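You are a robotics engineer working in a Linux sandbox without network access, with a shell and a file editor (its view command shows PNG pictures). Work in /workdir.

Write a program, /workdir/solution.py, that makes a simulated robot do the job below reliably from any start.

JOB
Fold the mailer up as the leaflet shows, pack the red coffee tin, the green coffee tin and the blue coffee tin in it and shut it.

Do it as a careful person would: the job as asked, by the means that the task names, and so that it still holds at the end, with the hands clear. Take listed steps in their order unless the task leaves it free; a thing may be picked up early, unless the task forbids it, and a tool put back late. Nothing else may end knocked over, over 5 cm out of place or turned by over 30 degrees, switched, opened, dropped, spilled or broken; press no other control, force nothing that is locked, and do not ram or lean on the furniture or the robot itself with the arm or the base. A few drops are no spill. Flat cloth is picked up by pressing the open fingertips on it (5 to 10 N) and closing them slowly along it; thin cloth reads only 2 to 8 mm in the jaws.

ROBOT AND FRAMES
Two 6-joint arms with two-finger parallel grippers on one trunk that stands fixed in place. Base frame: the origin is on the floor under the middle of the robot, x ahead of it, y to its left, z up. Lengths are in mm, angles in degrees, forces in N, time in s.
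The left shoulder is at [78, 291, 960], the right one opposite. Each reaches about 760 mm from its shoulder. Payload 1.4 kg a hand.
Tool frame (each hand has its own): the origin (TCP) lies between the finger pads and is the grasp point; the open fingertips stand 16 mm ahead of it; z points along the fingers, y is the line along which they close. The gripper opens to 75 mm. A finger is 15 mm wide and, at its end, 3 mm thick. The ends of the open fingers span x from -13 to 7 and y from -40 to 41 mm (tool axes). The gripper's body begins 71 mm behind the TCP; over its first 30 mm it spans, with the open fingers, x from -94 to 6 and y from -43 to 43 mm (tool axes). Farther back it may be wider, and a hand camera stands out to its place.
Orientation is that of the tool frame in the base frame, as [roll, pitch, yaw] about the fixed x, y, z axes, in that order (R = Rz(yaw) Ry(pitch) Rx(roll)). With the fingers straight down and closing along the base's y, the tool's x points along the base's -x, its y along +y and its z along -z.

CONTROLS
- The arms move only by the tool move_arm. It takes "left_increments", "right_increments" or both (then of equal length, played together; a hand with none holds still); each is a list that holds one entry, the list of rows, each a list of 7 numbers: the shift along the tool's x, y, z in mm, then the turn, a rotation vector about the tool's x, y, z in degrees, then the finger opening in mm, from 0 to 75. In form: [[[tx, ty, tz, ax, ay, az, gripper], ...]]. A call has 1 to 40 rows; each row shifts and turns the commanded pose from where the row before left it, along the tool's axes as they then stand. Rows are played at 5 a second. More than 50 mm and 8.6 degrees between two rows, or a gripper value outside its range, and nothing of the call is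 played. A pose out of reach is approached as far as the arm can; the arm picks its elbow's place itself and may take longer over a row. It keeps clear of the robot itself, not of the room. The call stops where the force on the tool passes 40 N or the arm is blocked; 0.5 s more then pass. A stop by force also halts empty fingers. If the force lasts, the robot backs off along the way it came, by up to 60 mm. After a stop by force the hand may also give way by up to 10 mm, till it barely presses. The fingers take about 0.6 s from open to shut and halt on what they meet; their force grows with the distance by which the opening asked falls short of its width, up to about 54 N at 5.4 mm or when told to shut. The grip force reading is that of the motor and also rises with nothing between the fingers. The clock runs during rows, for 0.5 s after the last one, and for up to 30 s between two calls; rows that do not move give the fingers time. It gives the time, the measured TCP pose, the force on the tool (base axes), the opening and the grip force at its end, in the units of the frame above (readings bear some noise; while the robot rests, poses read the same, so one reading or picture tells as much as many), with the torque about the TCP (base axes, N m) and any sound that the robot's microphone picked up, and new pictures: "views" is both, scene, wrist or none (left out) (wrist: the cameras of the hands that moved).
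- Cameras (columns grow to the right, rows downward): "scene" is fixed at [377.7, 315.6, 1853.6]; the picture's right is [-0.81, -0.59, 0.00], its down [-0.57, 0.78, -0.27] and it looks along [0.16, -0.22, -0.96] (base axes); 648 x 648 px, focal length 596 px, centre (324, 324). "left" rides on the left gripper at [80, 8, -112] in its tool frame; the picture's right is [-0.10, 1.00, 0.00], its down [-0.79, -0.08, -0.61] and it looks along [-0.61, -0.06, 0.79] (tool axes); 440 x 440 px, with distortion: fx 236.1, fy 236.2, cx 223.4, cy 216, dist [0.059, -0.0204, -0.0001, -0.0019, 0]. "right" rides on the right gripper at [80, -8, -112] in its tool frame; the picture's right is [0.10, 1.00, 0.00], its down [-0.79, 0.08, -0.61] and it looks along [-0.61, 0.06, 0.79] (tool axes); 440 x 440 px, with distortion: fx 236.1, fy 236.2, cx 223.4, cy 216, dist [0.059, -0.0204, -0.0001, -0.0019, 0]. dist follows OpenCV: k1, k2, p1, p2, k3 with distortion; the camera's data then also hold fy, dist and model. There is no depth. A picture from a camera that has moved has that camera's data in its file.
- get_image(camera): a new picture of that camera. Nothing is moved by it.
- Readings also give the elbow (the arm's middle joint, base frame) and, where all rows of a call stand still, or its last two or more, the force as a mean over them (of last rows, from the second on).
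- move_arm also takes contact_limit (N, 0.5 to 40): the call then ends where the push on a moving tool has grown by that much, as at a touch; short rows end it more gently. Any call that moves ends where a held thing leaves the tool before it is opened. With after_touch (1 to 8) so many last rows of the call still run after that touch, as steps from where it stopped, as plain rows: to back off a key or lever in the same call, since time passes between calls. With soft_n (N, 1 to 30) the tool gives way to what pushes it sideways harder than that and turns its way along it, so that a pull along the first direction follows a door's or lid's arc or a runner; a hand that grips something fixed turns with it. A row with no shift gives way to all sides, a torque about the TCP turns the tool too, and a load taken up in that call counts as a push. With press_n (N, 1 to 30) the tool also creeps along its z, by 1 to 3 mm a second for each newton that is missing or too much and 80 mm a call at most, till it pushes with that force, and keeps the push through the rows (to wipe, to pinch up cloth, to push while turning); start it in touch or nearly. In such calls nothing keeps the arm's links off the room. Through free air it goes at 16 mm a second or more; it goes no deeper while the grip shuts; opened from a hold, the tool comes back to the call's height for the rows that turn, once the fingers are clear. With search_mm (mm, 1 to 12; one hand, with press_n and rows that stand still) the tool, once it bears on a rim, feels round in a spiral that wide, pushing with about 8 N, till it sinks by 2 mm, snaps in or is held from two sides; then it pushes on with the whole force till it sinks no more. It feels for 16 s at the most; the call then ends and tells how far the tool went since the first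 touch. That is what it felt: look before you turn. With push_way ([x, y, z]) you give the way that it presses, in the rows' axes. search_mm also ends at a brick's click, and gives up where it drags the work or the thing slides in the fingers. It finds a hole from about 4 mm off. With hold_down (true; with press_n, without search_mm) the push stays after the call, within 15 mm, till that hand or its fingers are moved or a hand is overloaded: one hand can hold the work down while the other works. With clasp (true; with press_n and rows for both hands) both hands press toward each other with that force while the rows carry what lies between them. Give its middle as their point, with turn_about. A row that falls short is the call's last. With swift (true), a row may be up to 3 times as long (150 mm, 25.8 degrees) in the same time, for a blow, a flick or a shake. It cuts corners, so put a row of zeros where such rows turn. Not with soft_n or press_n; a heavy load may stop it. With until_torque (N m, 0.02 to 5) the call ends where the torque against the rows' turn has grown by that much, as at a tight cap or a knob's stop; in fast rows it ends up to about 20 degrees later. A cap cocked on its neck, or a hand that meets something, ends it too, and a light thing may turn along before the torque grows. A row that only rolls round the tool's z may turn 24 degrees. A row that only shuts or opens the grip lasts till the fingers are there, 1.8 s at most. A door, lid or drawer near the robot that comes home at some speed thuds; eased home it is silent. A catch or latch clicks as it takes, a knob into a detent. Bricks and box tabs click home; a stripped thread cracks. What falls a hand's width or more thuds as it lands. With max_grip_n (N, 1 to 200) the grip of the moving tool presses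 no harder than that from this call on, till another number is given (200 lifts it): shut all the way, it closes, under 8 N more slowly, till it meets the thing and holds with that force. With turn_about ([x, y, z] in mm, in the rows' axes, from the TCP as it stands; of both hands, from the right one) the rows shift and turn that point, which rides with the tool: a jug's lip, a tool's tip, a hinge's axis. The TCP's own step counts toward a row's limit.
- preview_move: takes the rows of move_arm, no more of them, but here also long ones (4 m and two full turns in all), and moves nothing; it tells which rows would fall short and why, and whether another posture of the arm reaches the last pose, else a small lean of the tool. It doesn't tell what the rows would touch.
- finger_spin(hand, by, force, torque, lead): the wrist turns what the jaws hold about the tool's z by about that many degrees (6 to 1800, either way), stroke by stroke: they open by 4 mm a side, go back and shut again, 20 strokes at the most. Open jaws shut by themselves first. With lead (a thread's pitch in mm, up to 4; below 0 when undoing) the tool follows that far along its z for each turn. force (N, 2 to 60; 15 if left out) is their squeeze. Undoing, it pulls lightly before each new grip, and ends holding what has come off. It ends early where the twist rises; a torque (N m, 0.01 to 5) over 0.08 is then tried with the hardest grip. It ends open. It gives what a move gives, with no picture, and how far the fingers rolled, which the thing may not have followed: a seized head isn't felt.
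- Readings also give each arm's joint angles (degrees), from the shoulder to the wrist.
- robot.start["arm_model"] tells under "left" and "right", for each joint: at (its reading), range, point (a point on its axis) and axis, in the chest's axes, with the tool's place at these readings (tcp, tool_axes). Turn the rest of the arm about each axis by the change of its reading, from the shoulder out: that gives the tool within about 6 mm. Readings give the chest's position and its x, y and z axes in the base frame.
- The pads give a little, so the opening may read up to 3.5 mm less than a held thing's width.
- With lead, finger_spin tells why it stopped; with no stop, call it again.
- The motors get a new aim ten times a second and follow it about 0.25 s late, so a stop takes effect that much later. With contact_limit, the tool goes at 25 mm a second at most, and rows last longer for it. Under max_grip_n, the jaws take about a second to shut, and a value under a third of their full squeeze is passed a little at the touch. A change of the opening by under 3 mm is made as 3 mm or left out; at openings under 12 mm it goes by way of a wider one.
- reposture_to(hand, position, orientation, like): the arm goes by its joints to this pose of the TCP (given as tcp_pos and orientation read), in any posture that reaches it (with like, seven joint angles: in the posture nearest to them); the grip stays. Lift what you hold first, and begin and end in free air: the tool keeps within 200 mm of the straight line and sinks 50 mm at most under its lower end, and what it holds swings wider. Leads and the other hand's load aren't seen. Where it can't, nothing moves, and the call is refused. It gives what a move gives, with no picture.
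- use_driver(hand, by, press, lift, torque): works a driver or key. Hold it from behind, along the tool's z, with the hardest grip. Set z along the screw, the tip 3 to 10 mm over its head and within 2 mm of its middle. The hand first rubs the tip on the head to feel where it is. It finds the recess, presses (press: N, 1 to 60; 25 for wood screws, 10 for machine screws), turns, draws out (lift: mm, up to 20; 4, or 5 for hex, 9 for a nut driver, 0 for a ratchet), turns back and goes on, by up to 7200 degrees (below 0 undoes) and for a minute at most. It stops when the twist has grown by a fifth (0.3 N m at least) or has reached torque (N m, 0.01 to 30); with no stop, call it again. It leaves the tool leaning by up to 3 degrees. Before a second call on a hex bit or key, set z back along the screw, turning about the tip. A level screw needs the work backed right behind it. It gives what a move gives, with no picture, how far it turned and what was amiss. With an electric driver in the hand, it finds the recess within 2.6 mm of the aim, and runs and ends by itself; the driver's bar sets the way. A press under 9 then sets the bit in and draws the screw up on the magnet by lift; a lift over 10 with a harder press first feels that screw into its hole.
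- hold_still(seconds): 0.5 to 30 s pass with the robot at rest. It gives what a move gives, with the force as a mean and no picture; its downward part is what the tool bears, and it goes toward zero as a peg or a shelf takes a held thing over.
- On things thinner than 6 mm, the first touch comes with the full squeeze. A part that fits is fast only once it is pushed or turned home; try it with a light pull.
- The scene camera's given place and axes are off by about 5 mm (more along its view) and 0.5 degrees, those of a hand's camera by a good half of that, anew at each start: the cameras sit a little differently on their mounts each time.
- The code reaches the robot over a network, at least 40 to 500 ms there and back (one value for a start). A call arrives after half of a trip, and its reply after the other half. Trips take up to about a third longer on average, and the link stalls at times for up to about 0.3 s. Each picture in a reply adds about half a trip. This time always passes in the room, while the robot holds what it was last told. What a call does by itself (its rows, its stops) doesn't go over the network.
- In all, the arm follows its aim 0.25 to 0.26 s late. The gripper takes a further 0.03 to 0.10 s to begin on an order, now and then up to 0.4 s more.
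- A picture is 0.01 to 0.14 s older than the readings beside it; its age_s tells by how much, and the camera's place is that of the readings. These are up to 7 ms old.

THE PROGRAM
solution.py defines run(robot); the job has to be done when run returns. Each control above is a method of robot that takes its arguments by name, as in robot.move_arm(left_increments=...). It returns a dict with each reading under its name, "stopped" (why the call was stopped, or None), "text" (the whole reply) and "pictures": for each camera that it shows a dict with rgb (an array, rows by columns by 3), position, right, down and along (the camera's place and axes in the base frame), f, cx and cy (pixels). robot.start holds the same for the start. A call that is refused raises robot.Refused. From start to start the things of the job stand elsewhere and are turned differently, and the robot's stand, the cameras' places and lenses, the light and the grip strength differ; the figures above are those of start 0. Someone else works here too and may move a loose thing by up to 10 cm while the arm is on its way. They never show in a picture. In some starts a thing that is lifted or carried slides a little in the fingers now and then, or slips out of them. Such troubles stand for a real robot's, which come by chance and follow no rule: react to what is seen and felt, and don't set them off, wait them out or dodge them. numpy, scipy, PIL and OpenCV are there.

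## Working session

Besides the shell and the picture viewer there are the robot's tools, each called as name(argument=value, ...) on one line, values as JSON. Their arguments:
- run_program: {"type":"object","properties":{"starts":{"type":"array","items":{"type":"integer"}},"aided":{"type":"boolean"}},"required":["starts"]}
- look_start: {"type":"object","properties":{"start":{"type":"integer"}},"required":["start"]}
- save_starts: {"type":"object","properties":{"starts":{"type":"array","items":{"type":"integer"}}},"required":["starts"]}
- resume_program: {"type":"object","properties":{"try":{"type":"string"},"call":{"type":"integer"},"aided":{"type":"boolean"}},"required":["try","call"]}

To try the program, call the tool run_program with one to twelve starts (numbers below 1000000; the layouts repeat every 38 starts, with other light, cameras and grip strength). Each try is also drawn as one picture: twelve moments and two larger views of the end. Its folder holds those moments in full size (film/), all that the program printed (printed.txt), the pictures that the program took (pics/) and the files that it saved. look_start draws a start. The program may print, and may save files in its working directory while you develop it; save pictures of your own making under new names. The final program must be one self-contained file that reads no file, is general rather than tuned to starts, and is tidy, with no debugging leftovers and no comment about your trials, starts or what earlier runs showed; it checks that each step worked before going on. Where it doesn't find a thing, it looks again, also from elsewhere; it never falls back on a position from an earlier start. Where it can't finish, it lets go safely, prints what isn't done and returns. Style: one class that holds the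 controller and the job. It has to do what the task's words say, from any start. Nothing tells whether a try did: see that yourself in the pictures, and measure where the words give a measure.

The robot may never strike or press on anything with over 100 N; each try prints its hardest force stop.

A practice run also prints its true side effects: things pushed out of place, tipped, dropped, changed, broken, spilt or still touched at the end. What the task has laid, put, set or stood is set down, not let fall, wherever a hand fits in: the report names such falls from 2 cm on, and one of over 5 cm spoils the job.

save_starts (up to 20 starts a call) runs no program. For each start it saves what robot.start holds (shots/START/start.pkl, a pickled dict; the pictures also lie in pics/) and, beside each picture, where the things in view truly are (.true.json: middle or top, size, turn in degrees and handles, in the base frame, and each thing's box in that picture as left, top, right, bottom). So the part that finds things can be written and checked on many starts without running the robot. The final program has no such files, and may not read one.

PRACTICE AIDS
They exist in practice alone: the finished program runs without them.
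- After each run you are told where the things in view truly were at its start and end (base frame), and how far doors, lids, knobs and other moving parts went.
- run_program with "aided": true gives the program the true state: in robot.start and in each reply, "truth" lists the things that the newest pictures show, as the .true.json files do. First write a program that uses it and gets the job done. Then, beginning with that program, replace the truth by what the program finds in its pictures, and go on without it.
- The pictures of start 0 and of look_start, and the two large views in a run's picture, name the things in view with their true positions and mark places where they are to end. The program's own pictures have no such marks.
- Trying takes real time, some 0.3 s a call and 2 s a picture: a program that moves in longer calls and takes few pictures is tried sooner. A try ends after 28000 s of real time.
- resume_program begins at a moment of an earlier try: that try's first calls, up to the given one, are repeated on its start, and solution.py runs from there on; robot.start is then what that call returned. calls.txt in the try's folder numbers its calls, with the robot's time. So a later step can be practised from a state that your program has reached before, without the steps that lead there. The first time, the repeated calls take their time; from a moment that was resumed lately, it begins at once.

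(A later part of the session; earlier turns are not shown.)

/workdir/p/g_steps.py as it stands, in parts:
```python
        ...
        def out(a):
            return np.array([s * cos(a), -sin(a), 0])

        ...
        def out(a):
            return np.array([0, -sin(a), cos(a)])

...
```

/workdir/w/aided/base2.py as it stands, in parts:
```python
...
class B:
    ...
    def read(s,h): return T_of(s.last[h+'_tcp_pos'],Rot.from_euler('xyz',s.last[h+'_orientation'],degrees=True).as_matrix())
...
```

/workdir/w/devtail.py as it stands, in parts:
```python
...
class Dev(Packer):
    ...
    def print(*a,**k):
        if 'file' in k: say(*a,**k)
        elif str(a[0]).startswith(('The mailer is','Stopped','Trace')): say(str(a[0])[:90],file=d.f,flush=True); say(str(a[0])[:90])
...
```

```bash
cd /workdir; cat p/f_look.py
```

```text
    # ------------------------------------------------------------ looking

    def snap(self, camera='scene'):
        return with_layers(self.robot.get_image(camera=camera)['pictures'][camera])

    def hand_camera(self, hand, picture):
        """The true pose of the hand's camera for a picture taken at the last reading."""
        return (tool_at(hand, self.true_joints(hand)) @ inv(self.reading(hand))
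                @ camera_pose(picture) @ self.mounts[hand])

    def find_blank(self):
        """Finds the flat blank anywhere on the table, with the scene camera as it is given."""
        for azimuths in (PARKS, (70,), (20,)):
            self.park(azimuths)
            self.picture = self.snap()
            self.camera = camera_pose(self.picture)
            middle = on_table(400, 120, -90)
            self.place = middle @ search_place(self.picture, inv(middle) @ self.camera, {}, 300, range(-90, 91, 2), 3.)
            if self.fit_scene_camera() > 200:
                return
        raise LookupError('the mailer was not found')

    def fit_scene_camera(self):
        """Sets the scene camera by the flat blank, whose place is taken as known."""
        view = inv(self.place) @ self.camera
        view = inv(search_place(self.picture, view, {}, 40, range(-4, 5))) @ view
        view, _, agree = fit_camera(self.picture, view, (10, 10, 10, .5, .5, .5))
        self.camera = self.place @ view
        return agree

    def viewpoints(self, hand, count=12):
        """Tool poses, as unlike each other as can be, from which the hand's camera sees the blank."""
        rng, found = np.random.default_rng(0), []
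        for _ in range(4000):
            R = axes([*rng.normal(0, .5, 2), -1], rng.normal(size=3))
            sight = R @ unit([-.3, 0, .95])
            eye = [*rng.uniform(-70, 70, 2), 0] + 40 * Y - sight * rng.uniform(220, 360)
            T = pose(eye - R @ [80, 0, -112], R)
            if sight[2] < -.65 and 75 < T[2, 3] < 210 and self.reach(hand, self.place @ T) > 15:
                found.append(T)
        found = [T for T in found[:400] if self.keep_off(carry(self.place @ T, hand_points(hand, 75))).min() > 45
                 and carry(T, hand_points(hand, 75))[:, 2].min() > 60]
        q = np.array([joints(hand, self.place @ T) for T in found]) * [2, 1, 1, 1, 1, .6]
        chosen = [0]
        while len(chosen) < min(count, len(found)):
            chosen.append(norm(q[:, None] - q[chosen], axis=-1).min(1).argmax())
        return [found[i] for i in sorted(chosen, key=lambda i: q[i, 5])]

    def study_blank(self, hand):
        """Pictures of the blank from the hand, each with the joint angles and the camera's mount."""
        shots = []
        for T in self.viewpoints(hand):
            try:
                self.travel({hand: T}, 75, 45, rest=1, views='wrist')
            except RuntimeError as trouble:
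                print(f'looking at the blank: {trouble}')
                self.park()
                continue
            picture = with_layers(self.reply['pictures'][hand])
            shots.append((picture, self.true_joints(hand) - self.offsets[hand],
                          inv(self.reading(hand)) @ camera_pose(picture), self.width(hand)))
        return shots

    def fit_arms(self, shots):
        """Finds the joints' offsets, the cameras' mounts and the blank's place from such pictures."""
        spread = np.r_[20, 20, 3, [2, 2, 2, 2, 2, 4, 2, 2, 3, .3, .3, .3] * 2]
        x, fingers = np.zeros(27), []

        def parts(x, hand):
            own = x[3 + 12 * HANDS.index(hand):]
            return self.place @ pose([x[0], x[1], 0], rot(Z, x[2])), own[:6], motion(own[6:12])

        def predicted(x, hand, q, mount):
            place, offsets, error = parts(x, hand)
            return inv(place) @ tool_at(hand, q + offsets) @ mount @ error

        for hand in HANDS:
            tips = []
            for picture, _, mount, width in shots[hand]:
                ends = np.array([[5.3, s * (width / 2 + 1.8), 12.4] for s in (1, -1)])
                pixels = [find_fingertip(picture, p) for p in project(picture, mount, ends)]
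                if all(p is not None for p in pixels):
                    tips.append((picture, mount, ends, np.array(pixels)))
            fingers.append(tips)
        for rough in (True, False):
            seen = []
            for hand in HANDS:
                for picture, q, mount, _ in shots[hand]:
                    view = predicted(x, hand, q, mount)
                    if rough:
                        view = inv(search_place(picture, view, {}, 50, range(-9, 10))) @ view
                    view, covariance, agree = fit_camera(picture, view, (30, 30, 30, 8, 8, 8))
                    if agree > 100:
                        weight = np.linalg.cholesky(inv(2 * covariance + np.diag([.3] * 3 + [.01] * 3))).T
                        seen.append((hand, q, mount, view, weight))

            def misfits(x):
                views = [w @ twist(inv(predicted(x, hand, q, mount)) @ view) for hand, q, mount, view, w in seen]
                ends = [np.median([(pixels - project(picture, mount @ parts(x, hand)[2], ends)).ravel()
                                   for picture, mount, ends, pixels in tips], 0) / .4
                        for hand, tips in zip(HANDS, fingers) if tips]
                return np.concatenate(views + ends + [x / spread])

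            x = least_squares(misfits, x, x_scale=spread, loss='soft_l1', diff_step=None, max_nfev=25).x
        good = Counter(hand for hand, q, mount, view, _ in seen
                       if norm(carry(view @ inv(mount), TIP) - carry(predicted(x, hand, q, mount) @ inv(mount), TIP)) < 4)
        place = parts(x, 'left')[0]
        for hand in HANDS:
            _, offsets, self.mounts[hand] = parts(x, hand)
            self.target[hand] = tool_at(hand, joints(hand, self.target[hand]) + offsets - self.offsets[hand])
            self.offsets[hand] = offsets
        self.place = place
        return min(good[hand] for hand in HANDS)

    def calibrate(self):
        """Brings the arms and all three cameras into one frame, by looking at the flat blank."""
        for _ in range(4):
            self.find_blank()
            self.leaflet = find_leaflet(self.picture, self.camera)
            self.find_tins(self.picture, self.camera)
            before, shots = place_of(self.place), {}
            for hand in HANDS:
                shots[hand] = self.study_blank(hand)
                self.park()
            self.look()
            if norm((place_of(self.place) - before) * [1, 1, 4]) < 3 and self.fit_arms(shots) >= 5:
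                self.fit_scene_camera()
                self.leaflet = find_leaflet(self.picture, self.camera)
                self.nearest = self.place[0, 3] - 70
                return
        raise LookupError('the arms could not be calibrated')

    def find_tins(self, picture, camera):
        """Updates the tins that this picture shows, and finds their board while they stand in a row."""
        xs, ys = np.arange(180, 800, 1.5), np.arange(-560, 420, 1.5)
        lids = [lid for lid in find_lids(picture, camera, xs, ys, BOARD_HEIGHT + TIN_HEIGHT, 3) if lid[0] > .9]
        if len(lids) == 3 and not self.locked():
            places = np.array([place for _, place, _ in lids])
            _, extent, (along, across) = np.linalg.svd(places - places.mean(0))
            if abs(extent[0] - 134) < 8 and extent[1] < 5 or self.board is None:
                self.board = np.array([places.mean(0) + a * along + b * across
                                       for a, b in ((145, 55), (145, -55), (-145, -55), (-145, 55))])
        named = []
        for _, place, (r, g, b) in sorted(lids, key=lambda lid: -np.ptp(lid[2])):
            likeness = {'red': r - g - .1, 'green': g - max(r, b) + .05, 'blue': b - g}
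            colour = max((c for c in COLOURS if c not in named), key=likeness.get)
            named.append(colour)
            top = np.r_[place, TABLE + BOARD_HEIGHT + TIN_HEIGHT]
            inside = self.in_mailer(carry(inv(self.place), top))
            if self.board is None or outside(self.board, place) > 0:
                top += (top - camera[:3, 3]) * (BOARD_HEIGHT - 3 * inside) / (camera[2, 3] - top[2])
            self.tins.pop(colour, None)
            self.packed.pop(colour, None)
            if inside:
                self.packed[colour] = carry(inv(self.place), top)[:2]
            else:
                self.tins[colour] = top

    def search_tins(self, colour):
        """Looks over the table with the hands' cameras for a tin that the scene camera doesn't show."""
        for hand in HANDS[::-1]:
            for azimuth in (15, -15, -45):
                T = tool_at(hand, np.array([-SIDE[hand] * azimuth, 15, 75, 85, 0, 0.]))
                self.travel({hand: inv(self.place) @ T}, 75, rest=1, views='wrist')
                picture = self.reply['pictures'][hand]
                self.find_tins(picture, self.hand_camera(hand, picture))
                if colour in self.tins:
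                    return self.park()
                self.check(colour not in self.packed, f'the {colour} tin is in the mailer already')
            self.park()
        raise LookupError(f'the {colour} tin was not found')

    def tin_offset(self, hand, colour):
        """How far a tin stands from where it was thought, as the hand above it sees it."""
        picture, top = self.reply['pictures'][hand], self.tins[colour]
        ticks = np.arange(-62, 62.1, 1)
        (score, place, _), = find_lids(picture, self.hand_camera(hand, picture),
                                       top[0] + ticks, top[1] + ticks, top[2] - TABLE, 1)
        self.check(score > .7 and norm(place - top[:2]) < 22, f'the {colour} tin is not where it was')
        return np.r_[place - top[:2], 0] @ self.place[:3, :3]

    def locked(self):
        return [hand for hand in HANDS if self.fold[f'{hand} inner'] > 85 and self.fold[f'{hand} wall'] > 84]

    def lid_lowered(self):
        return len(self.packed) == len(COLOURS) and self.fold['lid'] > 22

    def in_mailer(self, point):
        return len(self.locked()) == 2 and abs(point[0]) < 100 and abs(point[1]) < 66

    def expect(self, angles, doubt, others=()):
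        """Notes what a step should leave of these creases, and the doubt about them and others."""
        self.fold.update(angles)
        self.doubt.update(dict.fromkeys(angles, doubt), **dict(others))

    def usual_doubt(self):
        """The creases that may have been nudged since the last look."""
        doubt = {'lid': 4} if self.locked() else {}
        for wall in ('front', 'back'):
            if self.fold[wall] > 30 and not self.locked():
                doubt[wall] = 6
            for hand in set(HANDS) - set(self.locked()):
                if self.fold[wall] > 30:
                    doubt[f'{hand} {wall} ear'] = 10
        return doubt

    def look(self):
        """Parks the arms and finds the mailer's place and creases, and the tins."""
        doubt = {name: d for name, d in {**self.usual_doubt(), **self.doubt}.items() if d}
        fits = []
        for azimuths, reach in ((PARKS, 120), ((70,), 240), ((20,), 240)):
            self.park(azimuths)
            self.picture = self.snap()
            for other in [{}] + self.maybe:
                *fit, score = fit_mailer(self.picture, self.camera, self.place, {**self.fold, **other}, doubt, reach)
                fits.append((*fit, score - 4 * bool(other)))
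            place, fold, agree, _ = max(fits, key=lambda fit: fit[3])
            if agree > .5:
                break
            doubt = {name: max(d, 20) for name, d in doubt.items()}
        if agree < .4:
            raise LookupError('the mailer was lost from sight')
        self.place, self.fold, self.doubt, self.maybe = place, fold, {}, []
        if not self.lid_lowered():
            self.find_tins(self.picture, self.camera)
        if joints('left', self.target['left'])[0] < 0:
            self.park(PARKS[:1])

    def confirm(self):
        """Makes sure that the mailer still lies where it was last seen."""
        if self.rehearsal is None:
            picture, view = self.snap(), inv(self.place) @ self.camera
            moved = search_place(picture, view, self.fold, 110, range(-20, 21, 4))
            here, there = (evidence(picture, inv(T) @ view, self.fold, 3)[0] for T in (np.eye(4), moved))
            self.check(there < here + 25, 'the mailer has been moved')

    # ------------------------------------------------------------ where the mailer lies for each step

    def rehearse(self):
        """Runs through the steps without moving, and notes each one's poses and the room it takes."""
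        kept = {k: getattr(self, k).copy() for k in ('target', 'grip', 'fold', 'doubt', 'maybe', 'done')}
        self.fold = dict.fromkeys(self.fold, 0.)
        for name, act, _ in self.steps()[len(EDGES):]:
            self.rehearsal, points = [], [mark_points(panel_frames(self.fold))]
            if act.func == self.pack:
                self.travel({'right': pose([*SPOTS[act.args[0]], 100], along_jaws('right', 20, 0, 10))}, 68)
            else:
                act()
            for hand, start, end, grip in self.rehearsal:
                whole = twist(inv(start) @ end)
                points += [carry(start @ motion(whole * t), hand_points(hand, round(grip)))
                           for t in np.linspace(1, 0, 1 + int(norm(whole[:3]) / 12))]
            points = np.concatenate(points)
            points = points[np.argsort(points[:, 2])]
            points = points[np.unique(np.round(points[:, :2] / 10), axis=0, return_index=True)[1]]
            poses = {hand: np.array([r[2] for r in self.rehearsal if r[0] == hand]) for hand in HANDS}
            self.stages[name] = poses, points[points[:, 2] < 110]
        self.__dict__.update(kept, rehearsal=None)

    def stage_margins(self, name, places):
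        """For each place of the mailer, the least margin of the arms and of the room in this step."""
        poses, points = self.stages[name]
        frames = np.array([on_table(*p) for p in places])
        margins = np.min([self.reach(hand, frames[:, None] @ T).min(1) for hand, T in poses.items() if len(T)], 0)
        margins = np.minimum(margins, places[:, 0] - self.nearest + 25)
        for i in np.nonzero(margins > -15)[0]:
            margins[i] = min(margins[i], self.keep_off(carry(frames[i], points)).min())
        return margins

    def choose_station(self, name):
        """Where to move the mailer for this step, or None if it lies well enough."""
        here, order = place_of(self.place), list(self.stages)
        name = name if name in order else order[0]
        margin = self.stage_margins(name, here[None])[0]
        if margin >= 12:
            return None
        score = np.minimum(self.stage_margins(name, STATIONS), 28)
        if score.max() < margin + 7:
            return None
        near = np.nonzero(score > max(score.max() - 10, margin + 5))[0]
        value, last = score[near] - .02 * norm((STATIONS[near] - here) * [1, 1, 2], axis=1), score[near]
        for later in order[order.index(name) + 1:][:7]:
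            last = np.minimum(last, self.stage_margins(later, STATIONS[near]))
            value += .3 * np.clip(last, 0, 24)
        outline = mark_points(panel_frames(self.fold))

        def free(a, b):
            return min(self.keep_off(carry(on_table(*(a + (b - a) * t)), outline)).min() for t in np.linspace(0, 1, 8))

        enough = min(6, free(here, here) - 1)
        for station in STATIONS[near[np.argsort(-value)]]:
            if free(here, station) >= enough:
                return station
        detours = [here + [dx, dy, 0] for dy in (30, 60, 90) for dx in (0, -30)]
        best = STATIONS[near[value.argmax()]]
        return max(detours, key=lambda via: min(free(here, via), free(via, best), 10))
```

```bash
cd /workdir; cat p/b_vision.py; cat w/ed.py; cat w/devtail.py
```

```text
# ---------------------------------------------------------------- seeing the mailer

STEP, RIM, LINE = range(3)   # any sharp change; flat card against wood; a thin dark line
Edges = namedtuple('Edges', 'index at lift along out kind')


def camera_pose(picture):
    u, _, v = np.linalg.svd(np.column_stack([picture['right'], picture['down'], picture['along']]))
    return pose(picture['position'], u @ v)


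def project(picture, camera, points):
    c = (points - camera[:3, 3]) @ camera[:3, :3]
    x, y = (np.clip(c[..., i] / np.maximum(c[..., 2], 1), -1.5, 1.5) for i in (0, 1))
    if 'dist' in picture:
        k1, k2, p1, p2, k3 = picture['dist']
        r = np.minimum(x * x + y * y, 2)
        g = 1 + r * (k1 + r * (k2 + r * k3))
        x, y = x * g + 2 * p1 * x * y + p2 * (r + 2 * x * x), y * g + p1 * (r + 2 * y * y) + 2 * p2 * x * y
    return np.stack([picture['f'] * x + picture['cx'] - .5,
                     picture.get('fy', picture['f']) * y + picture['cy'] - .5], -1)


def sample(image, pixels):
    q = pixels.reshape(len(pixels), -1, 2).astype(np.float32)
    return cv2.remap(image, q, None, cv2.INTER_LINEAR).reshape(*pixels.shape[:-1], -1)


def with_layers(picture):
    """Adds log brightness, log red over blue, and a mask of what is brown as wood and card are."""
    rgb = cv2.GaussianBlur(picture['rgb'].astype(np.float32), (0, 0), .6) + 4
    light, tint = np.log(rgb.sum(2)), np.log(rgb[..., 0] / rgb[..., 2])
    brown = (cv2.GaussianBlur(tint, (0, 0), 1.2) > .25) & (rgb.sum(2) > 90)
    brown = cv2.morphologyEx(brown.astype(np.uint8), cv2.MORPH_CLOSE, np.ones((7, 7), np.uint8))
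    brown = cv2.erode(brown, np.ones((5, 5), np.uint8), borderValue=0)
    return dict(picture, layers=np.dstack([light, tint, brown.astype(np.float32)]))


def card_before(frames, eye, points):
    """How far before each point the eye's ray meets each panel; -inf where it misses."""
    R, origin = frames[:, :3, :3], frames[:, None, :3, 3]
    e, p = (eye - origin) @ R, (points - origin) @ R
    t = (HALF_CARD - e[..., 2]) / (p[..., 2] - e[..., 2] + 1e-9)
    hit = e + t[..., None] * (p - e)
    inside = (hit @ OUTWARD.transpose(0, 2, 1) < dot(OUTLINES, OUTWARD)[:, None] + .5).all(2)
    return np.where(inside & (t > 0), (1 - t) * norm(points - eye, axis=1), -np.inf)


def visible_edges(fold, eye):
    """The marks that an eye sees of the mailer folded thus, and what each should look like."""
    frames = panel_frames(fold)
    at = mark_points(frames)
    out = dot(frames[MARK_PANEL, :3, :3], MARK_OUT[:, None])
    face, beyond = frames[MARK_PANEL, :3, 2], frames[MARK_BEYOND, :3, 2]
    along, sight = np.cross(face, out), unit(eye - at)
    seen = (card_before(frames, eye, at).max(0) < 2) & (abs(dot(along, sight)) < .85)
    past = card_before(frames, eye, at + 4 * out)
    slit = MARK_CUT & (abs(past) < 1).any(0)
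    rim = MARK_CUT & np.isinf(past).all(0) & (face[:, 2] > .995) & (at[:, 2] < 15)
    crease = ~MARK_CUT & (dot(face, beyond) > cos(30))
    face, beyond = (n * np.sign(dot(n, sight))[:, None] for n in (face, beyond))
    lift = HALF_CARD * (face + beyond) / np.maximum(1 + dot(face, beyond), 1)[:, None]
    lift[MARK_CUT & ~rim & ~slit & (dot(out, sight) > 0)] = 0
    lift[slit] += HALF_CARD * out[slit]
    for hand in HANDS:
        for name, way in (('top', 1), ('inner', -1)):   # these two creases show as one band
            twin = crease & (MARK_PANEL == NAMES.index(f'{hand} {name}'))
            lift[twin] -= 3.4 * way * out[twin]
    kind = np.select([slit | crease, rim], [LINE, RIM], STEP)
    return Edges(np.nonzero(seen)[0], *(a[seen] for a in (at, lift, along, out, kind)))


def edge_answers(picture, camera, edges, reach):
    """How well each mark is matched at offsets across it (NaN where it is covered).

    Also gives the offsets, the marks' pixels, and the pixels per mm across them.
    """
    at = edges.at + edges.lift
    pixel = project(picture, camera, at)
    along = project(picture, camera, at + edges.along) - pixel
    across = unit(along[:, ::-1] * [1, -1])
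    across *= np.where(dot(project(picture, camera, at + edges.out) - pixel, across) < 0, -1, 1)[:, None]
    across *= picture['f'] / np.maximum((at - camera[:3, 3]) @ camera[:3, 2], 50)[:, None]
    offsets = np.arange(-reach - 8, reach + 8.1, .5)
    grid = (pixel[:, None, None] + across[:, None, None] * offsets[:, None, None]
            + along[:, None, None] * np.linspace(-4, 4, 7)[:, None])
    light, tint, brown = np.moveaxis(sample(picture['layers'], grid).mean(2), -1, 0)
    smooth = ndimage.gaussian_filter1d
    rim = smooth(tint, 3, order=1) * 62
    step = np.sqrt(smooth((smooth(light, 2, order=1) * 30) ** 2 + (rim * .6) ** 2, 3))
    line = smooth(light, 4, order=2) * 420
    answer = np.choose(edges.kind[:, None], [step, rim, line])
    answer[ndimage.minimum_filter1d(brown, 17) < .99] = np.nan
    return answer[:, 16:-16], offsets[16:-16], pixel, across


def evidence(picture, camera, fold, slack=1.5):
    """How much the picture speaks for the mailer folded thus, and how many marks it could show.

    Marks that fall on the same line in the picture share one vote.
    """
    edges = visible_edges(fold, camera[:3, 3])
    answer, _, pixel, across = edge_answers(picture, camera, edges, slack)
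    votes, scale = 2 * np.clip(answer.max(1), 0, 1) - .6, norm(across, axis=1)[:, None]
    way = unit(across)
    off, on = (abs(v @ pixel.T - dot(v, pixel)[:, None]) / scale for v in (way, way[:, ::-1] * [1, -1]))
    i, j = np.nonzero((off < 10) & (on < 10))
    overlap = np.exp(-.5 * (off[i, j] / (2 + slack)) ** 2) * (1 - on[i, j] / 10) * dot(way[i], way[j]) ** 2
    return np.nansum(votes / np.bincount(i, overlap)), max(np.isfinite(votes).sum(), .7 * len(votes))


def search_place(picture, camera, fold, reach, turns, cell=2.):
    """The shift and turn along the table that best lay the mailer's low edges on the picture."""
    eye, r = camera[:3, 3], int(reach / cell)
    middle = r + int(380 / cell)
    ticks = np.arange(-middle, middle + 1) * cell
    plane = np.stack(np.broadcast_arrays(ticks, ticks[:, None], 3.), -1)
    light, tint, brown = np.moveaxis(sample(picture['layers'], project(picture, camera, plane)), -1, 0)
    brown = ndimage.minimum_filter(brown, 5) > .99

    def slope(layer, *order):
        return ndimage.gaussian_filter(layer, 2.4 / cell, order=order) / cell ** sum(order)

    tx, ty, lx, ly = slope(tint, 0, 1), slope(tint, 1, 0), slope(light, 0, 1), slope(light, 1, 0)
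    lxx, lxy, lyy = slope(light, 0, 2), slope(light, 1, 1), slope(light, 2, 0)
    maps = {}

    def answers(kind, sector):
        if (kind, sector) not in maps:
            c, s = cos(sector * 22.5), sin(sector * 22.5)
            rim = (c * tx + s * ty) * 45
            a = (np.hypot((c * lx + s * ly) * 22, rim * .6) if kind == STEP else
                 rim if kind == RIM else np.maximum((c * c * lxx + 2 * c * s * lxy + s * s * lyy) * 150, 0))
            a = np.where(brown, np.clip(a, -1, 1) - .25 * (kind != RIM), 0).astype(np.float32)
            maps[kind, sector] = cv2.GaussianBlur(a, (0, 0), 1)
        return maps[kind, sector]

    def onto_plane(points):
        return (eye + (points - eye) * (eye[2] - 3) / (eye[2] - points[:, 2:]))[:, :2]

    edges = visible_edges(fold, eye)
    low = edges.at[:, 2] < 80
    best = (-np.inf,)
    for turn in turns:
        at, along, out = (a[low] @ rot(Z, turn).T for a in (edges.at + edges.lift, edges.along, edges.out))
        spot = onto_plane(at)
        across = (onto_plane(at + along) - spot)[:, ::-1] * [1, -1]
        across *= np.where(dot(across, out[:, :2]) < 0, -1, 1)[:, None]
        sectors = np.round(np.degrees(np.arctan2(across[:, 1], across[:, 0])) / 22.5).astype(int) % 16
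        cells = np.clip(np.round(spot / cell).astype(int) + middle, r, 2 * middle - r)
        total = sum(answers(k, s)[j - r:j + r + 1, i - r:i + r + 1]
                    for k, s, (i, j) in zip(edges.kind[low], sectors, cells))
        j, i = np.unravel_index(total.argmax(), total.shape)
        best = max(best, (total[j, i], (i - r) * cell, (j - r) * cell, turn))
    return pose([best[1], best[2], 0], rot(Z, best[3]))


def fit_edges(picture, model, spread, start=None, reaches=(10, 7, 5, 3, 3)):
    """Fits the numbers x of model(x) -> (camera, fold) to the picture; spread is their prior.

    Gives them with their covariance and the count of marks that agree.
    """
    x = np.zeros(len(spread)) if start is None else np.array(start, float)
    prior = np.diag(1. / np.square(spread))
    weight, agree = prior, 0
    for reach in reaches:
        camera, fold = model(x)
        edges = visible_edges(fold, camera[:3, 3])
        answer, offsets, pixel, across = edge_answers(picture, camera, edges, reach)
        answer = np.nan_to_num(answer)
        rows = np.arange(len(answer))
        peak = np.clip(((np.clip(answer, 0, 1.5) + .05 * answer) * np.exp(-.5 * (offsets / reach) ** 2)).argmax(1),
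                       1, len(offsets) - 2)
        a, b, c = (answer[rows, peak + k] for k in (-1, 0, 1))
        found = offsets[peak] + .5 * np.clip(.5 * (a - c) / np.minimum(a - 2 * b + c, -1e-6), -2, 2)
        trust = np.clip(b, 0, 1) ** 2 * (b > .3) * (abs(found) < reach - .5)
        gap = found * norm(across, axis=1)

        def moved(dx):
            camera, fold = model(x + dx)
            points = mark_points(panel_frames(fold), edges.index) + edges.lift
            return dot(project(picture, camera, points) - pixel, unit(across))

        J = np.array([moved(dx) / .01 for dx in np.eye(len(x)) * .01]).T
        dx, scale = np.zeros(len(x)), max(.7, reach / 4)
        for _ in range(8):
            w = trust / (1 + ((gap - J @ dx) / scale) ** 2)
            weight = J.T * w @ J + prior
            dx = np.linalg.solve(weight, J.T * w @ gap - prior @ x)
        x, agree = x + dx, int(((abs(gap - J @ dx) < 1) & (trust > 0)).sum())
    return x, inv(weight), agree


def fit_camera(picture, camera, spread):
    """The camera's true pose over the flat blank, from a near guess."""
    x, covariance, agree = fit_edges(picture, lambda x: (camera @ motion(x), {}), spread)
    return camera @ motion(x), covariance, agree


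def search_creases(picture, camera, fold, doubt):
    """Tries each doubtful crease through its angles, from the floor outward."""
    fold, expected = dict(fold), fold
    for name in NAMES:
        if doubt.get(name, 0) > 4:
            span = 4 * doubt[name]
            step = 1.5 if name in ('back', 'lid') else 3
            angles = np.unique(np.clip(expected[name] + np.arange(-span, span + .1, step), -70, 140))
            scores = [evidence(picture, camera, {**fold, name: a}, 3)[0] - ((a - expected[name]) / doubt[name]) ** 2 for a in angles]
            fold[name] = angles[np.argmax(scores)]
    return fold


def fit_mailer(picture, camera, place, fold, doubt, reach):
    """The mailer's place and creases, from a guess and the doubt about each crease.

    Also gives the share of the marks that agree, and the sum of their votes.
    """
    names = list(doubt)
    place = place @ search_place(picture, inv(place) @ camera, fold, reach, np.arange(-reach / 6, reach / 6 + 1, 2))

    def model(x):
        return (inv(place @ pose([x[0], x[1], 0], rot(Z, x[2]))) @ camera,
                {**fold, **{k: fold[k] + a for k, a in zip(names, x[3:])}})

    spread = np.r_[10, 10, 3, [doubt[k] for k in names]]
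    x = np.zeros(len(spread))
    for reaches in ((7, 5), (5, 4, 3, 3)):
        view, guess = model(x)
        guess = search_creases(picture, view, guess, doubt)
        x[3:] = [guess[k] - fold[k] for k in names]
        x, _, agree = fit_edges(picture, model, spread, x, reaches)
    view, found = model(x)
    score, shown = evidence(picture, view, found)
    return camera @ inv(view), found, agree / shown, score

def sub(f,a,b,n=1):
    s=open(f).read(); assert s.count(a)>=1,(f,a)
    if n: assert s.count(a)==n,(f,a,s.count(a))
    open(f,'w').write(s.replace(a,b))
def between(f,a,b,new):
    s=open(f).read(); i=s.index(a); j=s.index(b,i) if b else len(s); open(f,'w').write(s[:i]+new+s[j:])
A,B,C,D,E,F,G=['/workdir/p/'+x+'.py' for x in 'a_geometry b_vision c_things d_arms e_control f_look g_steps'.split()]
T='/workdir/w/devtail.py'


# ---------------------------------------------------------------- development only
import pickle, sys, time, traceback, builtins
np.set_printoptions(formatter={'float':lambda x:f'{x:.0f}' if abs(x)>=10 else f'{x:.1f}'},linewidth=250)
def long_name(n): return n[7:].replace('outer wall','wall').replace('wall top','top').replace('inner wall','inner').replace('front wall','front').replace('back wall','back').replace('tuck flap','tuck').replace('lid wing','wing')
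def short(k): return {'front':'FW','back':'BW','lid':'L','tuck':'TF'}.get(k) or k[0].upper()+{'front ear':'FE','back ear':'BE','wall':'OW','top':'WT','inner':'IW','wing':'WG'}[k.split(' ',1)[1]]
class Proxy:
    def __init__(s,r): s.r=r; s.start=r.start; s.Refused=r.Refused; s.n=0; s.last=r.start
    def __getattr__(s,k):
        f=getattr(s.r,k)
        def call(**kw):
            s.last=f(**kw); s.n+=1; return s.last
        return call
class Quit(Exception): pass
class Dev(Packer):
    def __init__(s,robot):
        super().__init__(Proxy(robot)); s.f=open('log.txt','w'); s.true={}; s.shown={}; s.M=None; s.gauge=np.eye(4); s.states={}; s.name='cal'; s.skip=[]; s.looks=[]; s.depth=0; s.ttins=[]
        if RESUME:
            st=pickle.loads(RESUME); s.robot.n=st.pop('n'); s.__dict__.update(st); s.reply=dict(s.reply); s.resumed=True
    def p(s,*a): print(*a,file=s.f,flush=True)
    def keep(s):
        st={k:v for k,v in s.__dict__.items() if k not in('robot','f','states','picture','stages','looks','reply','depth','resumed')}
        st['reply']={k:v for k,v in s.reply.items() if k not in('pictures','arm_model','truth')}; st['n']=s.robot.n
        s.states[s.robot.n]=pickle.dumps(st); pickle.dump(s.states,open('states.pkl','wb'))
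    def truth(s):
        o=[]
        for t in s.robot.last.get('truth') or []:
            if t['name']=='mailer':
                s.M=on_table(*t['centre'][:2],t['yaw']); d=place_of(inv(s.place)@s.gauge@s.M); o.append(f'@{d[0]:.0f},{d[1]:.0f},{d[2]:.0f}'+(f",tilt{t['tilt']}" if t['tilt'] else ''))
            elif 'now' in t and t['name'].startswith('mailer'):
                k=long_name(t['name']); s.true[k]=t['now']
                if abs(t['now']-s.shown.get(k,0))>1.5: o.append(f"{short(k)}={t['now']:.0f}"); s.shown[k]=t['now']
        if s.robot.last.get('truth'): s.ttins=[t for t in s.robot.last['truth'] if t['name']=='coffee tin']
        return ' '.join(sorted(o))
    def go(s,plan,*a,**kw):
        if s.rehearsal is not None: return super().go(plan,*a,**kw)
        fr=sys._getframe(1); tag=fr.f_code.co_name; quiet=tag in('travel','unpin')
        if tag in WATCH and 'views' not in kw: kw['views']='scene'
        err=None; c=s.clicks; aims={}
        try: super().go(plan,*a,**kw)
        except RuntimeError as e: err=e
        if err or not quiet or s.reply['stopped']:
            for h,ways in plan.items():
                at=ways[-1].at if isinstance(ways[-1],Way) else TIP; T,A=s.now(h),s.aim(h)
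                s.p(f' {s.robot.n} {tag}:{fr.f_lineno-fr.f_code.co_firstlineno}',h[0],carry(T,at),'e',carry(T,at)-carry(A,at),'F',s.load(h)[0],f'w{s.width(h):.0f}',s.reply.get('heard') or '','|',s.truth())
        if err: s.p('  !!',[l[:260] for l in s.reply['text'].split('\n') if 'reach' in l or 'stop' in l]); raise err
    def fit_arms(s,shots):
        if SHOTS: pickle.dump(({h:[({k:v for k,v in p.items() if k!='layers'},*r) for p,*r in shots[h]] for h in HANDS},s.place,s.camera,{k:v for k,v in s.picture.items() if k!='layers'}),open('shots.pkl','wb'))
        t=time.process_time(); before=s.place; n=super().fit_arms(shots)
        s.p('# arms good',n,'L',s.offsets['left'],'R',s.offsets['right'],'mounts',twist(s.mounts['left']),twist(s.mounts['right']),'place',place_of(inv(before)@s.place),f'cpu {time.process_time()-t:.0f}')
        if s.M is not None: s.gauge=s.place@inv(s.M); s.p('# gauge',place_of(inv(s.M)@s.place))
        return n
    def calibrate(s):
        if not getattr(s,'resumed',0): super().calibrate(); s.p('# tins',s.tins,'leaflet',s.leaflet is not None); s.keep()
    def look(s):
        global fit_mailer
        plain=fit_mailer; seen=[]; was=dict(s.fold); asked=set(s.doubt); before=s.place; t=time.process_time()
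        def spy(*a):
            r=plain(*a); seen.append(r); s.looks.append((s.robot.n,{k:v for k,v in a[0].items() if k!='layers'},a[1:],s.robot.last.get('truth'),s.gauge)); return r
        fit_mailer=spy
        try: super().look()
        finally:
            fit_mailer=plain; tr=s.truth()
            if SHOTS: pickle.dump(s.looks,open('looks.pkl','wb'))
            errs=[k for k in s.fold if abs(s.fold[k]-was[k])>.5 or k in asked]
            wrong=[f'{short(k)}:{s.fold[k]:.0f}/{s.true[k]:.0f}' for k in s.true if abs(s.fold[k]-s.true[k])>5]
            s.p(f'# {s.robot.n} look t={s.reply["time_s"]:.0f}',place_of(s.place),'moved',place_of(inv(before)@s.place),'agree',' '.join(f'{r[2]:.2f}/{r[3]:.0f}' for r in seen[:8]),*([f'{short(k)}={s.fold[k]:.0f}' for k in errs] if not s.true else []),'|',tr,'WRONG' if wrong else '',*wrong,f'cpu {time.process_time()-t:.0f}')
        if s.name.startswith('pack'): s.p('#   tins',s.tins,s.packed,[(carry(inv(s.place)@s.gauge,t['centre']),t['tilt']) for t in s.ttins])
        s.keep()
    def confirm(s):
        try: super().confirm()
        finally:
            if s.rehearsal is None:
                tr=s.truth()
                if tr and not tr.startswith(('@0,0','@-0,0','@0,-0','@-0,-0')): s.p('  confirm',tr)
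    def tin_offset(s,h,c):
        d=super().tin_offset(h,c); s.truth(); s.p('  tin offset',d,'seen',carry(inv(s.place),s.tins[c])+d,[carry(inv(s.place)@s.gauge,t['centre']) for t in s.ttins]); return d
    def plan_carry(s,c):
        h,take,put=super().plan_carry(c); s.p(f'  plan {h} lean {np.degrees(np.arccos(-take[2,2])):.0f}',take[:3,3],put[:3,3],f'room {s.room(h,take,75,12,but=c):.0f} {s.room(h,put,68,12,but=c):.0f}'); return h,take,put
    def choose_station(s,name):
        st=super().choose_station(name)
        if st is not None: s.p('  station',st)
        return st
    def check(s,fine,trouble):
        if not fine and s.rehearsal is None: s.p('  !! check:',trouble)
        super().check(fine,trouble)
    def see_to(s,name,act):
        if UNTIL and UNTIL in name: raise Quit
        s.name=name; s.p('==',name); super().see_to(name,act)
def run(robot):
    global print
    d=Dev(robot); say=builtins.print
    def print(*a,**k):
        if 'file' in k: say(*a,**k)
        elif str(a[0]).startswith(('The mailer is','Stopped','Trace')): say(str(a[0])[:90],file=d.f,flush=True); say(str(a[0])[:90])
    try: d.work()
    except Quit: pass
    except Exception: d.p(traceback.format_exc()); print(traceback.format_exc()[-600:])
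    d.p('# end',d.robot.n,d.name)
```

```bash
cd /workdir; cat w/mock2.py; cat w/rolls2.py; cat w/gap.py; cat w/env.py; cat w/sum.py
```

```text
"""Offline dry run of the real program: perfect tracking, no physics, looks replaced by what is expected."""
import sys,pickle,json,time,glob
exec(''.join(open(f).read() for f in sorted(glob.glob('/workdir/p/[a-g]_*.py'))))
np.set_printoptions(formatter={'float':lambda x:f'{x:.0f}'})
class Mock:
    class Refused(Exception): pass
    def __init__(s,st): s.start=st; s.st=dict(st); s.calls=0; s.wide=None
    def move_arm(s,**kw):
        s.st=dict(s.st,heard='click'); s.calls+=1
        for h in HANDS:
            if h+'_increments' not in kw: continue
            p=np.array(s.st[h+'_tcp_pos']); R=Rotation.from_euler('xyz',s.st[h+'_orientation'],degrees=True)
            rows=kw[h+'_increments'][0]; assert 1<=len(rows)<=40
            for r in rows:
                assert norm(r[:3])<=50 and norm(r[3:6])<=8.6 and 0<=r[6]<=75,r
                p=p+R.apply(r[:3]); R=R*Rotation.from_rotvec(r[3:6],degrees=True)
                T=pose(p,R.as_matrix()); s.note(h,T,r[6])
            s.st[h+'_tcp_pos']=p; s.st[h+'_orientation']=R.as_euler('xyz',degrees=True)
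            g=kw.get('max_grip_n'); s.wide=s.wide if g is None else {11:62,12:62,25:10,28:10,14:10,30:53,20:2,200:None}[g]
            s.st[h+'_grip_width']=max(rows[-1][6],s.wide or 0)
        s.st['time_s']+=len(rows)*.2+.7
        return s.st
    def reposture_to(s,**kw): return s.st
class Dry(Packer):
    def calibrate(s):
        t=json.load(open(f'/workdir/shots/{s.n}/pics/000_scene.true.json'))['things']
        m=[x for x in t if x['name']=='mailer'][0]; s.place=on_table(*m['centre'][:2],m['yaw']); s.nearest=m['centre'][0]-70
        s.picture=with_layers(s.robot.start['pictures']['scene']); s.find_tins(s.picture,s.camera); s.leaflet=pickle.load(open('/workdir/w/leaf.pkl','rb'))[s.n] if 0 else find_leaflet(s.picture,s.camera)
        if len(s.tins)<3:
            P=np.array([x['centre'] for x in t if x['name']=='coffee tin'],float); print('  tins',len(s.tins),len(P))
            if len(P)==3:
                s.tins={c:np.r_[p[:2],787] for c,p in zip(COLOURS,P)}; _,_,(al,ac)=np.linalg.svd(P[:,:2]-P[:,:2].mean(0)); s.board=np.array([P[:,:2].mean(0)+a*al+b*ac for a,b in((145,55),(145,-55),(-145,-55),(-145,55))])
        s.park()
    def look(s): s.park(); s.doubt={}; s.maybe=[]
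    def confirm(s): pass
    def tin_offset(s,h,c): return np.zeros(3)
    def plan_carry(s,c):
        h,take,put=super().plan_carry(c); s.cur=c; ins=s.in_mailer(put[:3,3])
        s.out.append(f'{c}:{h[0]}{np.degrees(np.arccos(-take[2,2])):.0f}'+('' if ins else '>table'))
        s.staged=None if ins else (c,carry(s.place,put[:3,3]+[0,0,12.5]))
        return h,take,put
    def pack(s,c):
        super().pack(c); s.cur=None
        if s.staged: s.tins[c]=s.staged[1]
    def see_to(s,name,act):
        s.name=name; super().see_to(name,act)
    def choose_station(s,name):
        st=super().choose_station(name)
        if st is not None: s.out.append(f'[{name[:22]}: {st}]')
        return st
def one(n):
    t0=time.time(); r=Mock(pickle.load(open(f'/workdir/shots/{n}/start.pkl','rb'))); d=Dry(r); d.n=n; d.out=[]; d.cur=None; d.name='cal'; worst={}
    def note(h,T,g):
        P=hand_points(h,round(g)); P=np.r_[carry(T,P),arm_points(h,T)]
        for k,v in(('reach',reach_margin(h,T,0)),('off',d.keep_off(P,d.cur).min())):
            if v<5 and v<worst.get((d.name,h[0],k),99): worst[d.name,h[0],k]=v
    r.note=note; d.work()
    print(n,f'calls {r.calls} t {r.st["time_s"]:.0f} cpu {time.time()-t0:.0f}',*d.out); 
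    if worst: print('     ',*[f'{a}/{b}/{c}:{v:.0f};' for (a,b,c),v in worst.items()])
for n in sys.argv[1:]: one(int(n))
import sys,re,glob,numpy as np
sin=lambda a:np.sin(np.radians(a)); cos=lambda a:np.cos(np.radians(a))
for run in sys.argv[1:]:
  for f in sorted(glob.glob(f'/workdir/runs/{run}_start*/log.txt'),key=lambda f:int(re.search(r'start(\d+)',f).group(1))):
    st=re.search(r'start(\d+)',f).group(1); L=open(f).read().split('\n== ')
    for S,side,s in(('R','right',1),('L','left',-1)):
        out=[]; cur={}; dx=0
        for blk in L:
            name=blk.split('\n')[0]
            for l in blk.split('\n')[1:]:
                ch={k:int(v) for k,v in re.findall(rf' {S}(IW|WT|OW)=(-?\d+)',l)}; cur.update(ch)
                m=re.search(r'@(-?\d+),',l)
                if m: dx=int(m.group(1))
                m=re.search(r'roll_side:\d+ . \[(.*?)\] e \[(.*?)\] F \[(.*?)\]',l)
                if name==f'lock the {side} side' and m and cur.get('OW',0)>80 and len(out)<3:
                    p,e,F=(np.array(g.split(),float) for g in m.groups()); x=s*(p[0]-dx); z=p[2]
                    ow,wt,iw=cur['OW'],cur.get('WT',0),cur['IW']
                    h=np.array([108.3+63.1*cos(ow)+6.8*cos(ow+wt),1.5+63.1*sin(ow)+6.8*sin(ow+wt)]); u=np.array([cos(ow+wt+iw),sin(ow+wt+iw)]); d=np.array([x,z])-h
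                    out.append(f"{wt:3d}/{iw:3d} r{d@u:3.0f} n{d@[u[1],-u[0]]:3.0f} F{s*F[0]:3.0f},{F[2]:3.0f} |")
            if name==f'lock the {side} side': break
        if out: print(run,f'{st:>2}',S,*out)
exec(open('/workdir/w/env.py').read())
from scipy.spatial.distance import cdist
def cloud(hand,T,grip,off=0):
    T=tool_at(hand,joints(hand,T)-off)
    return np.r_[carry(T,hand_points(hand,round(grip))),arm_points(hand,T)]
def gaps(d,off):
    kept={k:getattr(d,k).copy() for k in ('target','grip','fold','doubt','maybe','done')}
    d.fold=dict.fromkeys(d.fold,0.); out={}
    for name,act,_ in d.steps()[len(EDGES):]:
        d.rehearsal=[]
        if act.func==d.pack: d.packed[act.args[0]]=np.array(SPOTS[act.args[0]],float); continue
        act(); cur={}; best=(999,)
        for k,(hand,start,end,grip) in enumerate(d.rehearsal):
            whole=twist(inv(start)@end)
            for t in (.33,.66,1):
                cur[hand]=cloud(hand,d.place@start@motion(whole*t),grip,off[hand])
                if len(cur)==2:
                    D=cdist(cur['left'],cur['right']); i,j=np.unravel_index(D.argmin(),D.shape)
                    if D.min()<best[0]: best=(round(D.min()),k,len(d.rehearsal),hand[0],carry(inv(d.place),cur['left'][i]),carry(inv(d.place),cur['right'][j]),i>len(cur['left'])-65,j>len(cur['right'])-65)
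        out[name]=best
    d.__dict__.update(kept,rehearsal=None); return out
if __name__=='__main__':
    d=state('054_start9',438); print(d.offsets)
    for k,v in gaps(d,{h:0 for h in HANDS}).items(): print(k,*v)
    for run,call in(('054_start9',438),('054_start9',461),('054_start9',553),('054_start9',575),('054_start3',None),('054_start7',None),('054_start13',None)):
        S=pickle.load(open(f'/workdir/runs/{run}/states.pkl','rb')); call=call or sorted(S)[-2]
        d=state(run,call); print(run,call,place_of(d.place),*gaps(d,d.offsets)['shut the lid'])
import glob,pickle,sys
exec(''.join(open(f).read() for f in sorted(glob.glob('/workdir/p/[a-g]_*.py'))))
np.set_printoptions(formatter={'float':lambda x:f'{x:.0f}'},linewidth=200)
class R0:
    start=pickle.load(open('/workdir/shots/0/start.pkl','rb'))
def state(run,call):
    d=Packer(R0); st=pickle.loads(pickle.load(open(f'/workdir/runs/{run}/states.pkl','rb'))[call]); d.__dict__.update(st); return d
"""sum.py run [starts] : one paragraph per try"""
import sys,glob,re,os
for f in sorted(glob.glob(f'/workdir/runs/{sys.argv[1]}_start*/log.txt'),key=lambda f:int(re.search(r'start(\d+)',f).group(1))):
    st=re.search(r'start(\d+)',f).group(1)
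    if sys.argv[2:] and st not in sys.argv[2:]: continue
    out=[]; n=0; seen=set(); name=None; extra=[]
    def flush():
        if name and extra: out.append(f'{name}@{n0}'+' '.join(extra))
    for l in open(f):
        m=re.match(r'[# ] ?(\d+) ',l)
        if m: n=int(m.group(1))
        if l.startswith('=='):
            flush(); name=re.sub(r'\b(the|fold|wall|edge|tin|side)\b ?','',l[3:].strip()).strip(); n0=n; extra=['*'] if name in seen else []; seen.add(name)
        elif 'station' in l: extra.append('>'+l.split('station')[1].strip().replace(' ',','))
        elif '!! check' in l: extra.append('!'+re.sub(r'stopped in row |the force on the tool passed its limit at |\(the read.*|; the comm.*|the | hand','',l.split('check:')[1].strip()))
        elif l.startswith(('Stopped','The mailer','Trace')): flush(); name=None; out.append(l.strip()[:45].upper())
    print(st,':','; '.join(out),f'({n})')
```

```bash
cd /workdir; cat > w/sq.py <<'EOF'
import sys,re,glob
for run in sys.argv[1:]:
  for f in sorted(glob.glob(f'/workdir/runs/{run}_start*/log.txt'),key=lambda f:int(re.search(r'start(\d+)',f).group(1))):
    st=re.search(r'start(\d+)',f).group(1); cur={}; out=[]
    for blk in open(f).read().split('\n== '):
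        name=blk.split('\n')[0]
        for l in blk.split('\n')[1:]: cur.update({k:int(v) for k,v in re.findall(r' (BW|FW|L|RWG|LWG|RBE|LBE|RFE|LFE)=(-?\d+)',l)})
        if re.match('crease the back|raise the front|fold the left front|square|lock the right',name): out.append(f"{name.split()[0][:2]}{name.split()[2][0]}:{cur.get('BW')}/{cur.get('FW')}")
        if name.startswith('square the front'): out.append(f"[L{cur.get('L',0)} RW{cur.get('RWG',0)} LW{cur.get('LWG',0)} ears {cur.get('RBE')},{cur.get('RFE')},{cur.get('LBE')},{cur.get('LFE')}]")
        if name.startswith('lock the left'): break
    print(run,st,*out)
EOF
python3 w/sq.py 052 053 054; python3 w/rolls2.py 053 054
```

```text
052 13
053 0 crb:92/16 raf:86/90 fol:78/84 sqb:85/89 sqf:85/89 [L-1 RW0 LW24 ears 87,86,88,84] lor:88/88
053 2 crb:94/16 raf:90/91
053 5 crb:94/14 raf:89/90 fol:77/82 sqb:92/86 sqf:92/91 [L-1 RW0 LW18 ears 88,85,87,86] lor:92/88
053 7 crb:161/23 raf:94/23 raf:88/90 fol:77/82 sqb:92/89 sqf:92/89 [L2 RW0 LW23 ears 90,88,86,86] lor:90/91 sqb:92/91 sqf:92/91 [L2 RW2 LW23 ears 90,88,86,86] lor:92/86
053 9
053 12 crb:95/15 raf:79/15 raf:79/15 raf:79/15 raf:79/15 raf:79/15 raf:79/15 raf:79/15 raf:79/15
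053 13 crb:159/11 raf:90/88 fol:79/80 sqb:92/80 sqf:92/89 [L2 RW0 LW23 ears 86,85,86,84] lor:88/88
053 14 crb:158/16 raf:88/90 fol:77/82 sqb:92/89 sqf:92/91 [L0 RW0 LW18 ears 87,87,86,85] lor:90/91
054 2 crb:94/21 raf:90/91 fol:78/82 sqb:92/88 sqf:92/91 [L0 RW0 LW24 ears 88,88,86,87] lor:92/91
054 3 crb:93/14 raf:89/14 raf:89/90 fol:78/83 sqb:92/89 sqf:92/91 [L0 RW0 LW24 ears 86,85,85,85] lor:90/88
054 5 crb:94/16 raf:90/62 raf:84/91 fol:77/85 sqb:92/88 sqf:92/92 [L0 RW0 LW24 ears 90,86,86,88] lor:92/90
054 7 crb:162/16 raf:91/62 raf:91/93 fol:79/86 sqb:92/89 sqf:92/92 [L2 RW0 LW24 ears 90,90,89,87] lor:84/92 sqb:92/90 sqf:92/92 [L-1 RW3 LW24 ears 90,90,89,87] lor:88/92
054 9 crb:157/16 raf:157/16 raf:80/90 fol:77/80 sqb:85/86 sqf:85/91 [L-2 RW0 LW13 ears 87,89,84,86] sqb:92/91 lor:90/91
054 12 crb:160/18 raf:160/91 fol:74/80 sqb:92/86 sqf:92/92 [L0 RW0 LW25 ears 89,86,85,84] lor:90/90 sqb:92/90 sqf:92/92 [L0 RW0 LW25 ears 87,88,85,84]
054 13 crb:161/16 raf:90/62 raf:90/91 fol:80/82 sqb:92/90 sqf:92/92 [L0 RW0 LW21 ears 87,87,87,85] lor:90/90
054 14 crb:160/18 raf:160/90 fol:76/82 sqb:92/88 sqf:92/91 [L-1 RW0 LW24 ears 88,90,86,85] lor:88/91
053  0 R   7/ 27 r 32 n  3 F  2,  2 |  27/ 47 r 15 n  3 F  7, 10 |  78/ 44 r 11 n  2 F  3,  7 |
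053  0 L   8/ 27 r 28 n  5 F  1, -0 |  43/ 43 r 13 n  4 F  5,  9 |  85/ 37 r 11 n  3 F  2,  6 |
053  5 R   7/ 26 r 29 n  3 F  1,  1 |  27/ 43 r 17 n  2 F  3,  9 |  86/ 36 r 11 n  2 F -0,  7 |
053  5 L  42/ 45 r 12 n  2 F  2,  5 |  80/ 40 r 12 n  1 F  2,  5 |  99/ 60 r 38 n  3 F  1,  4 |
053  7 R  20/ 53 r 17 n  4 F  2,  9 |  22/ 98 r 15 n  3 F  1,  7 |  19/137 r 46 n  4 F -2,  2 |
053  7 L   8/ 29 r 28 n  6 F  2, -0 |  24/ 70 r 12 n  3 F  5,  8 |  19/ 81 r 14 n  2 F 16, 21 |
053 13 R  25/ 50 r 15 n  1 F  4,  8 |  51/ 58 r 13 n  0 F  2,  7 |  99/ 58 r 38 n  4 F  1,  3 |
053 13 L   8/ 26 r 27 n  5 F  2,  2 |  52/ 42 r 12 n  4 F  5,  8 |  91/ 35 r 11 n  3 F  1,  5 |
053 14 R   7/ 28 r 28 n  7 F  2,  0 |  34/ 45 r 15 n  4 F  3,  9 |  68/ 46 r 10 n  3 F  3,  8 |
053 14 L   7/ 26 r 29 n  4 F  3, -1 |  51/ 40 r 13 n  1 F  3,  6 |  88/ 34 r 12 n  2 F  2,  6 |
054  2 R   5/ 23 r 11 n  6 F  1, -0 |  28/ 43 r 12 n  3 F  4,  9 |  83/ 38 r 11 n -1 F  1,  6 |
054  2 L   4/ 21 r 10 n  3 F  2, -1 |  35/ 39 r 15 n  3 F  1,  9 |  94/ 31 r 12 n  2 F -0,  2 |
054  3 R   5/ 20 r  8 n  3 F  1, -0 |  25/ 38 r 16 n  1 F  0,  9 |  98/ 28 r 13 n  0 F -1,  5 |
054  3 L   4/ 20 r  8 n  5 F  1, -1 |  47/ 39 r 12 n  3 F  4,  9 |  98/ 32 r 12 n  2 F  3,  4 |
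054  5 R   5/ 19 r 11 n  3 F  1,  2 |  33/ 36 r 14 n  1 F  1,  8 |  96/ 28 r 14 n  2 F -0,  2 |
054  5 L   5/ 23 r 10 n  5 F  1, -2 |  23/ 51 r 14 n  2 F  2,  8 |  45/ 88 r 18 n  1 F -0,  5 |
054  7 R  -8/-16 r  0 n  4 F 11,  2 |  33/  1 r -1 n  3 F 16, 16 |  47/  1 r -0 n  1 F 23, 21 |
054  7 L   4/ 22 r  7 n  8 F  4, -1 |  38/ 49 r  8 n  3 F  5,  9 |  88/ 44 r 11 n -1 F  0,  3 |
054  9 R   4/ 21 r 12 n  5 F  1, -1 |  33/ 42 r 14 n  7 F  0,  7 |  95/ 36 r 10 n  6 F  1,  3 |
054  9 L   4/ 21 r  8 n  3 F  2, -1 |  41/ 42 r 11 n  1 F  5,  7 |  96/ 32 r 13 n  0 F  1,  2 |
054 12 R   5/ 22 r 12 n  2 F  1, -0 |  21/ 44 r 19 n  4 F  0,  8 |  28/100 r 17 n  6 F  0,  6 |
054 13 R   5/ 21 r 11 n  3 F  1,  0 |  28/ 38 r 15 n  4 F -1,  6 |  91/ 33 r 11 n  3 F  1,  5 |
054 13 L   4/ 22 r  7 n  3 F  3,  0 |  41/ 43 r 12 n  3 F  3,  7 |  98/ 33 r 13 n  3 F  5, 11 |
054 14 R  -8/-16 r  2 n  3 F 10, -2 |  48/ 18 r 14 n  6 F -1,  7 |  98/ 16 r  9 n  6 F  1,  3 |
054 14 L   5/ 22 r 11 n  4 F  1, -0 |  20/ 61 r 13 n  2 F  4,  9 |  18/113 r 21 n  0 F -1,  5 |
```

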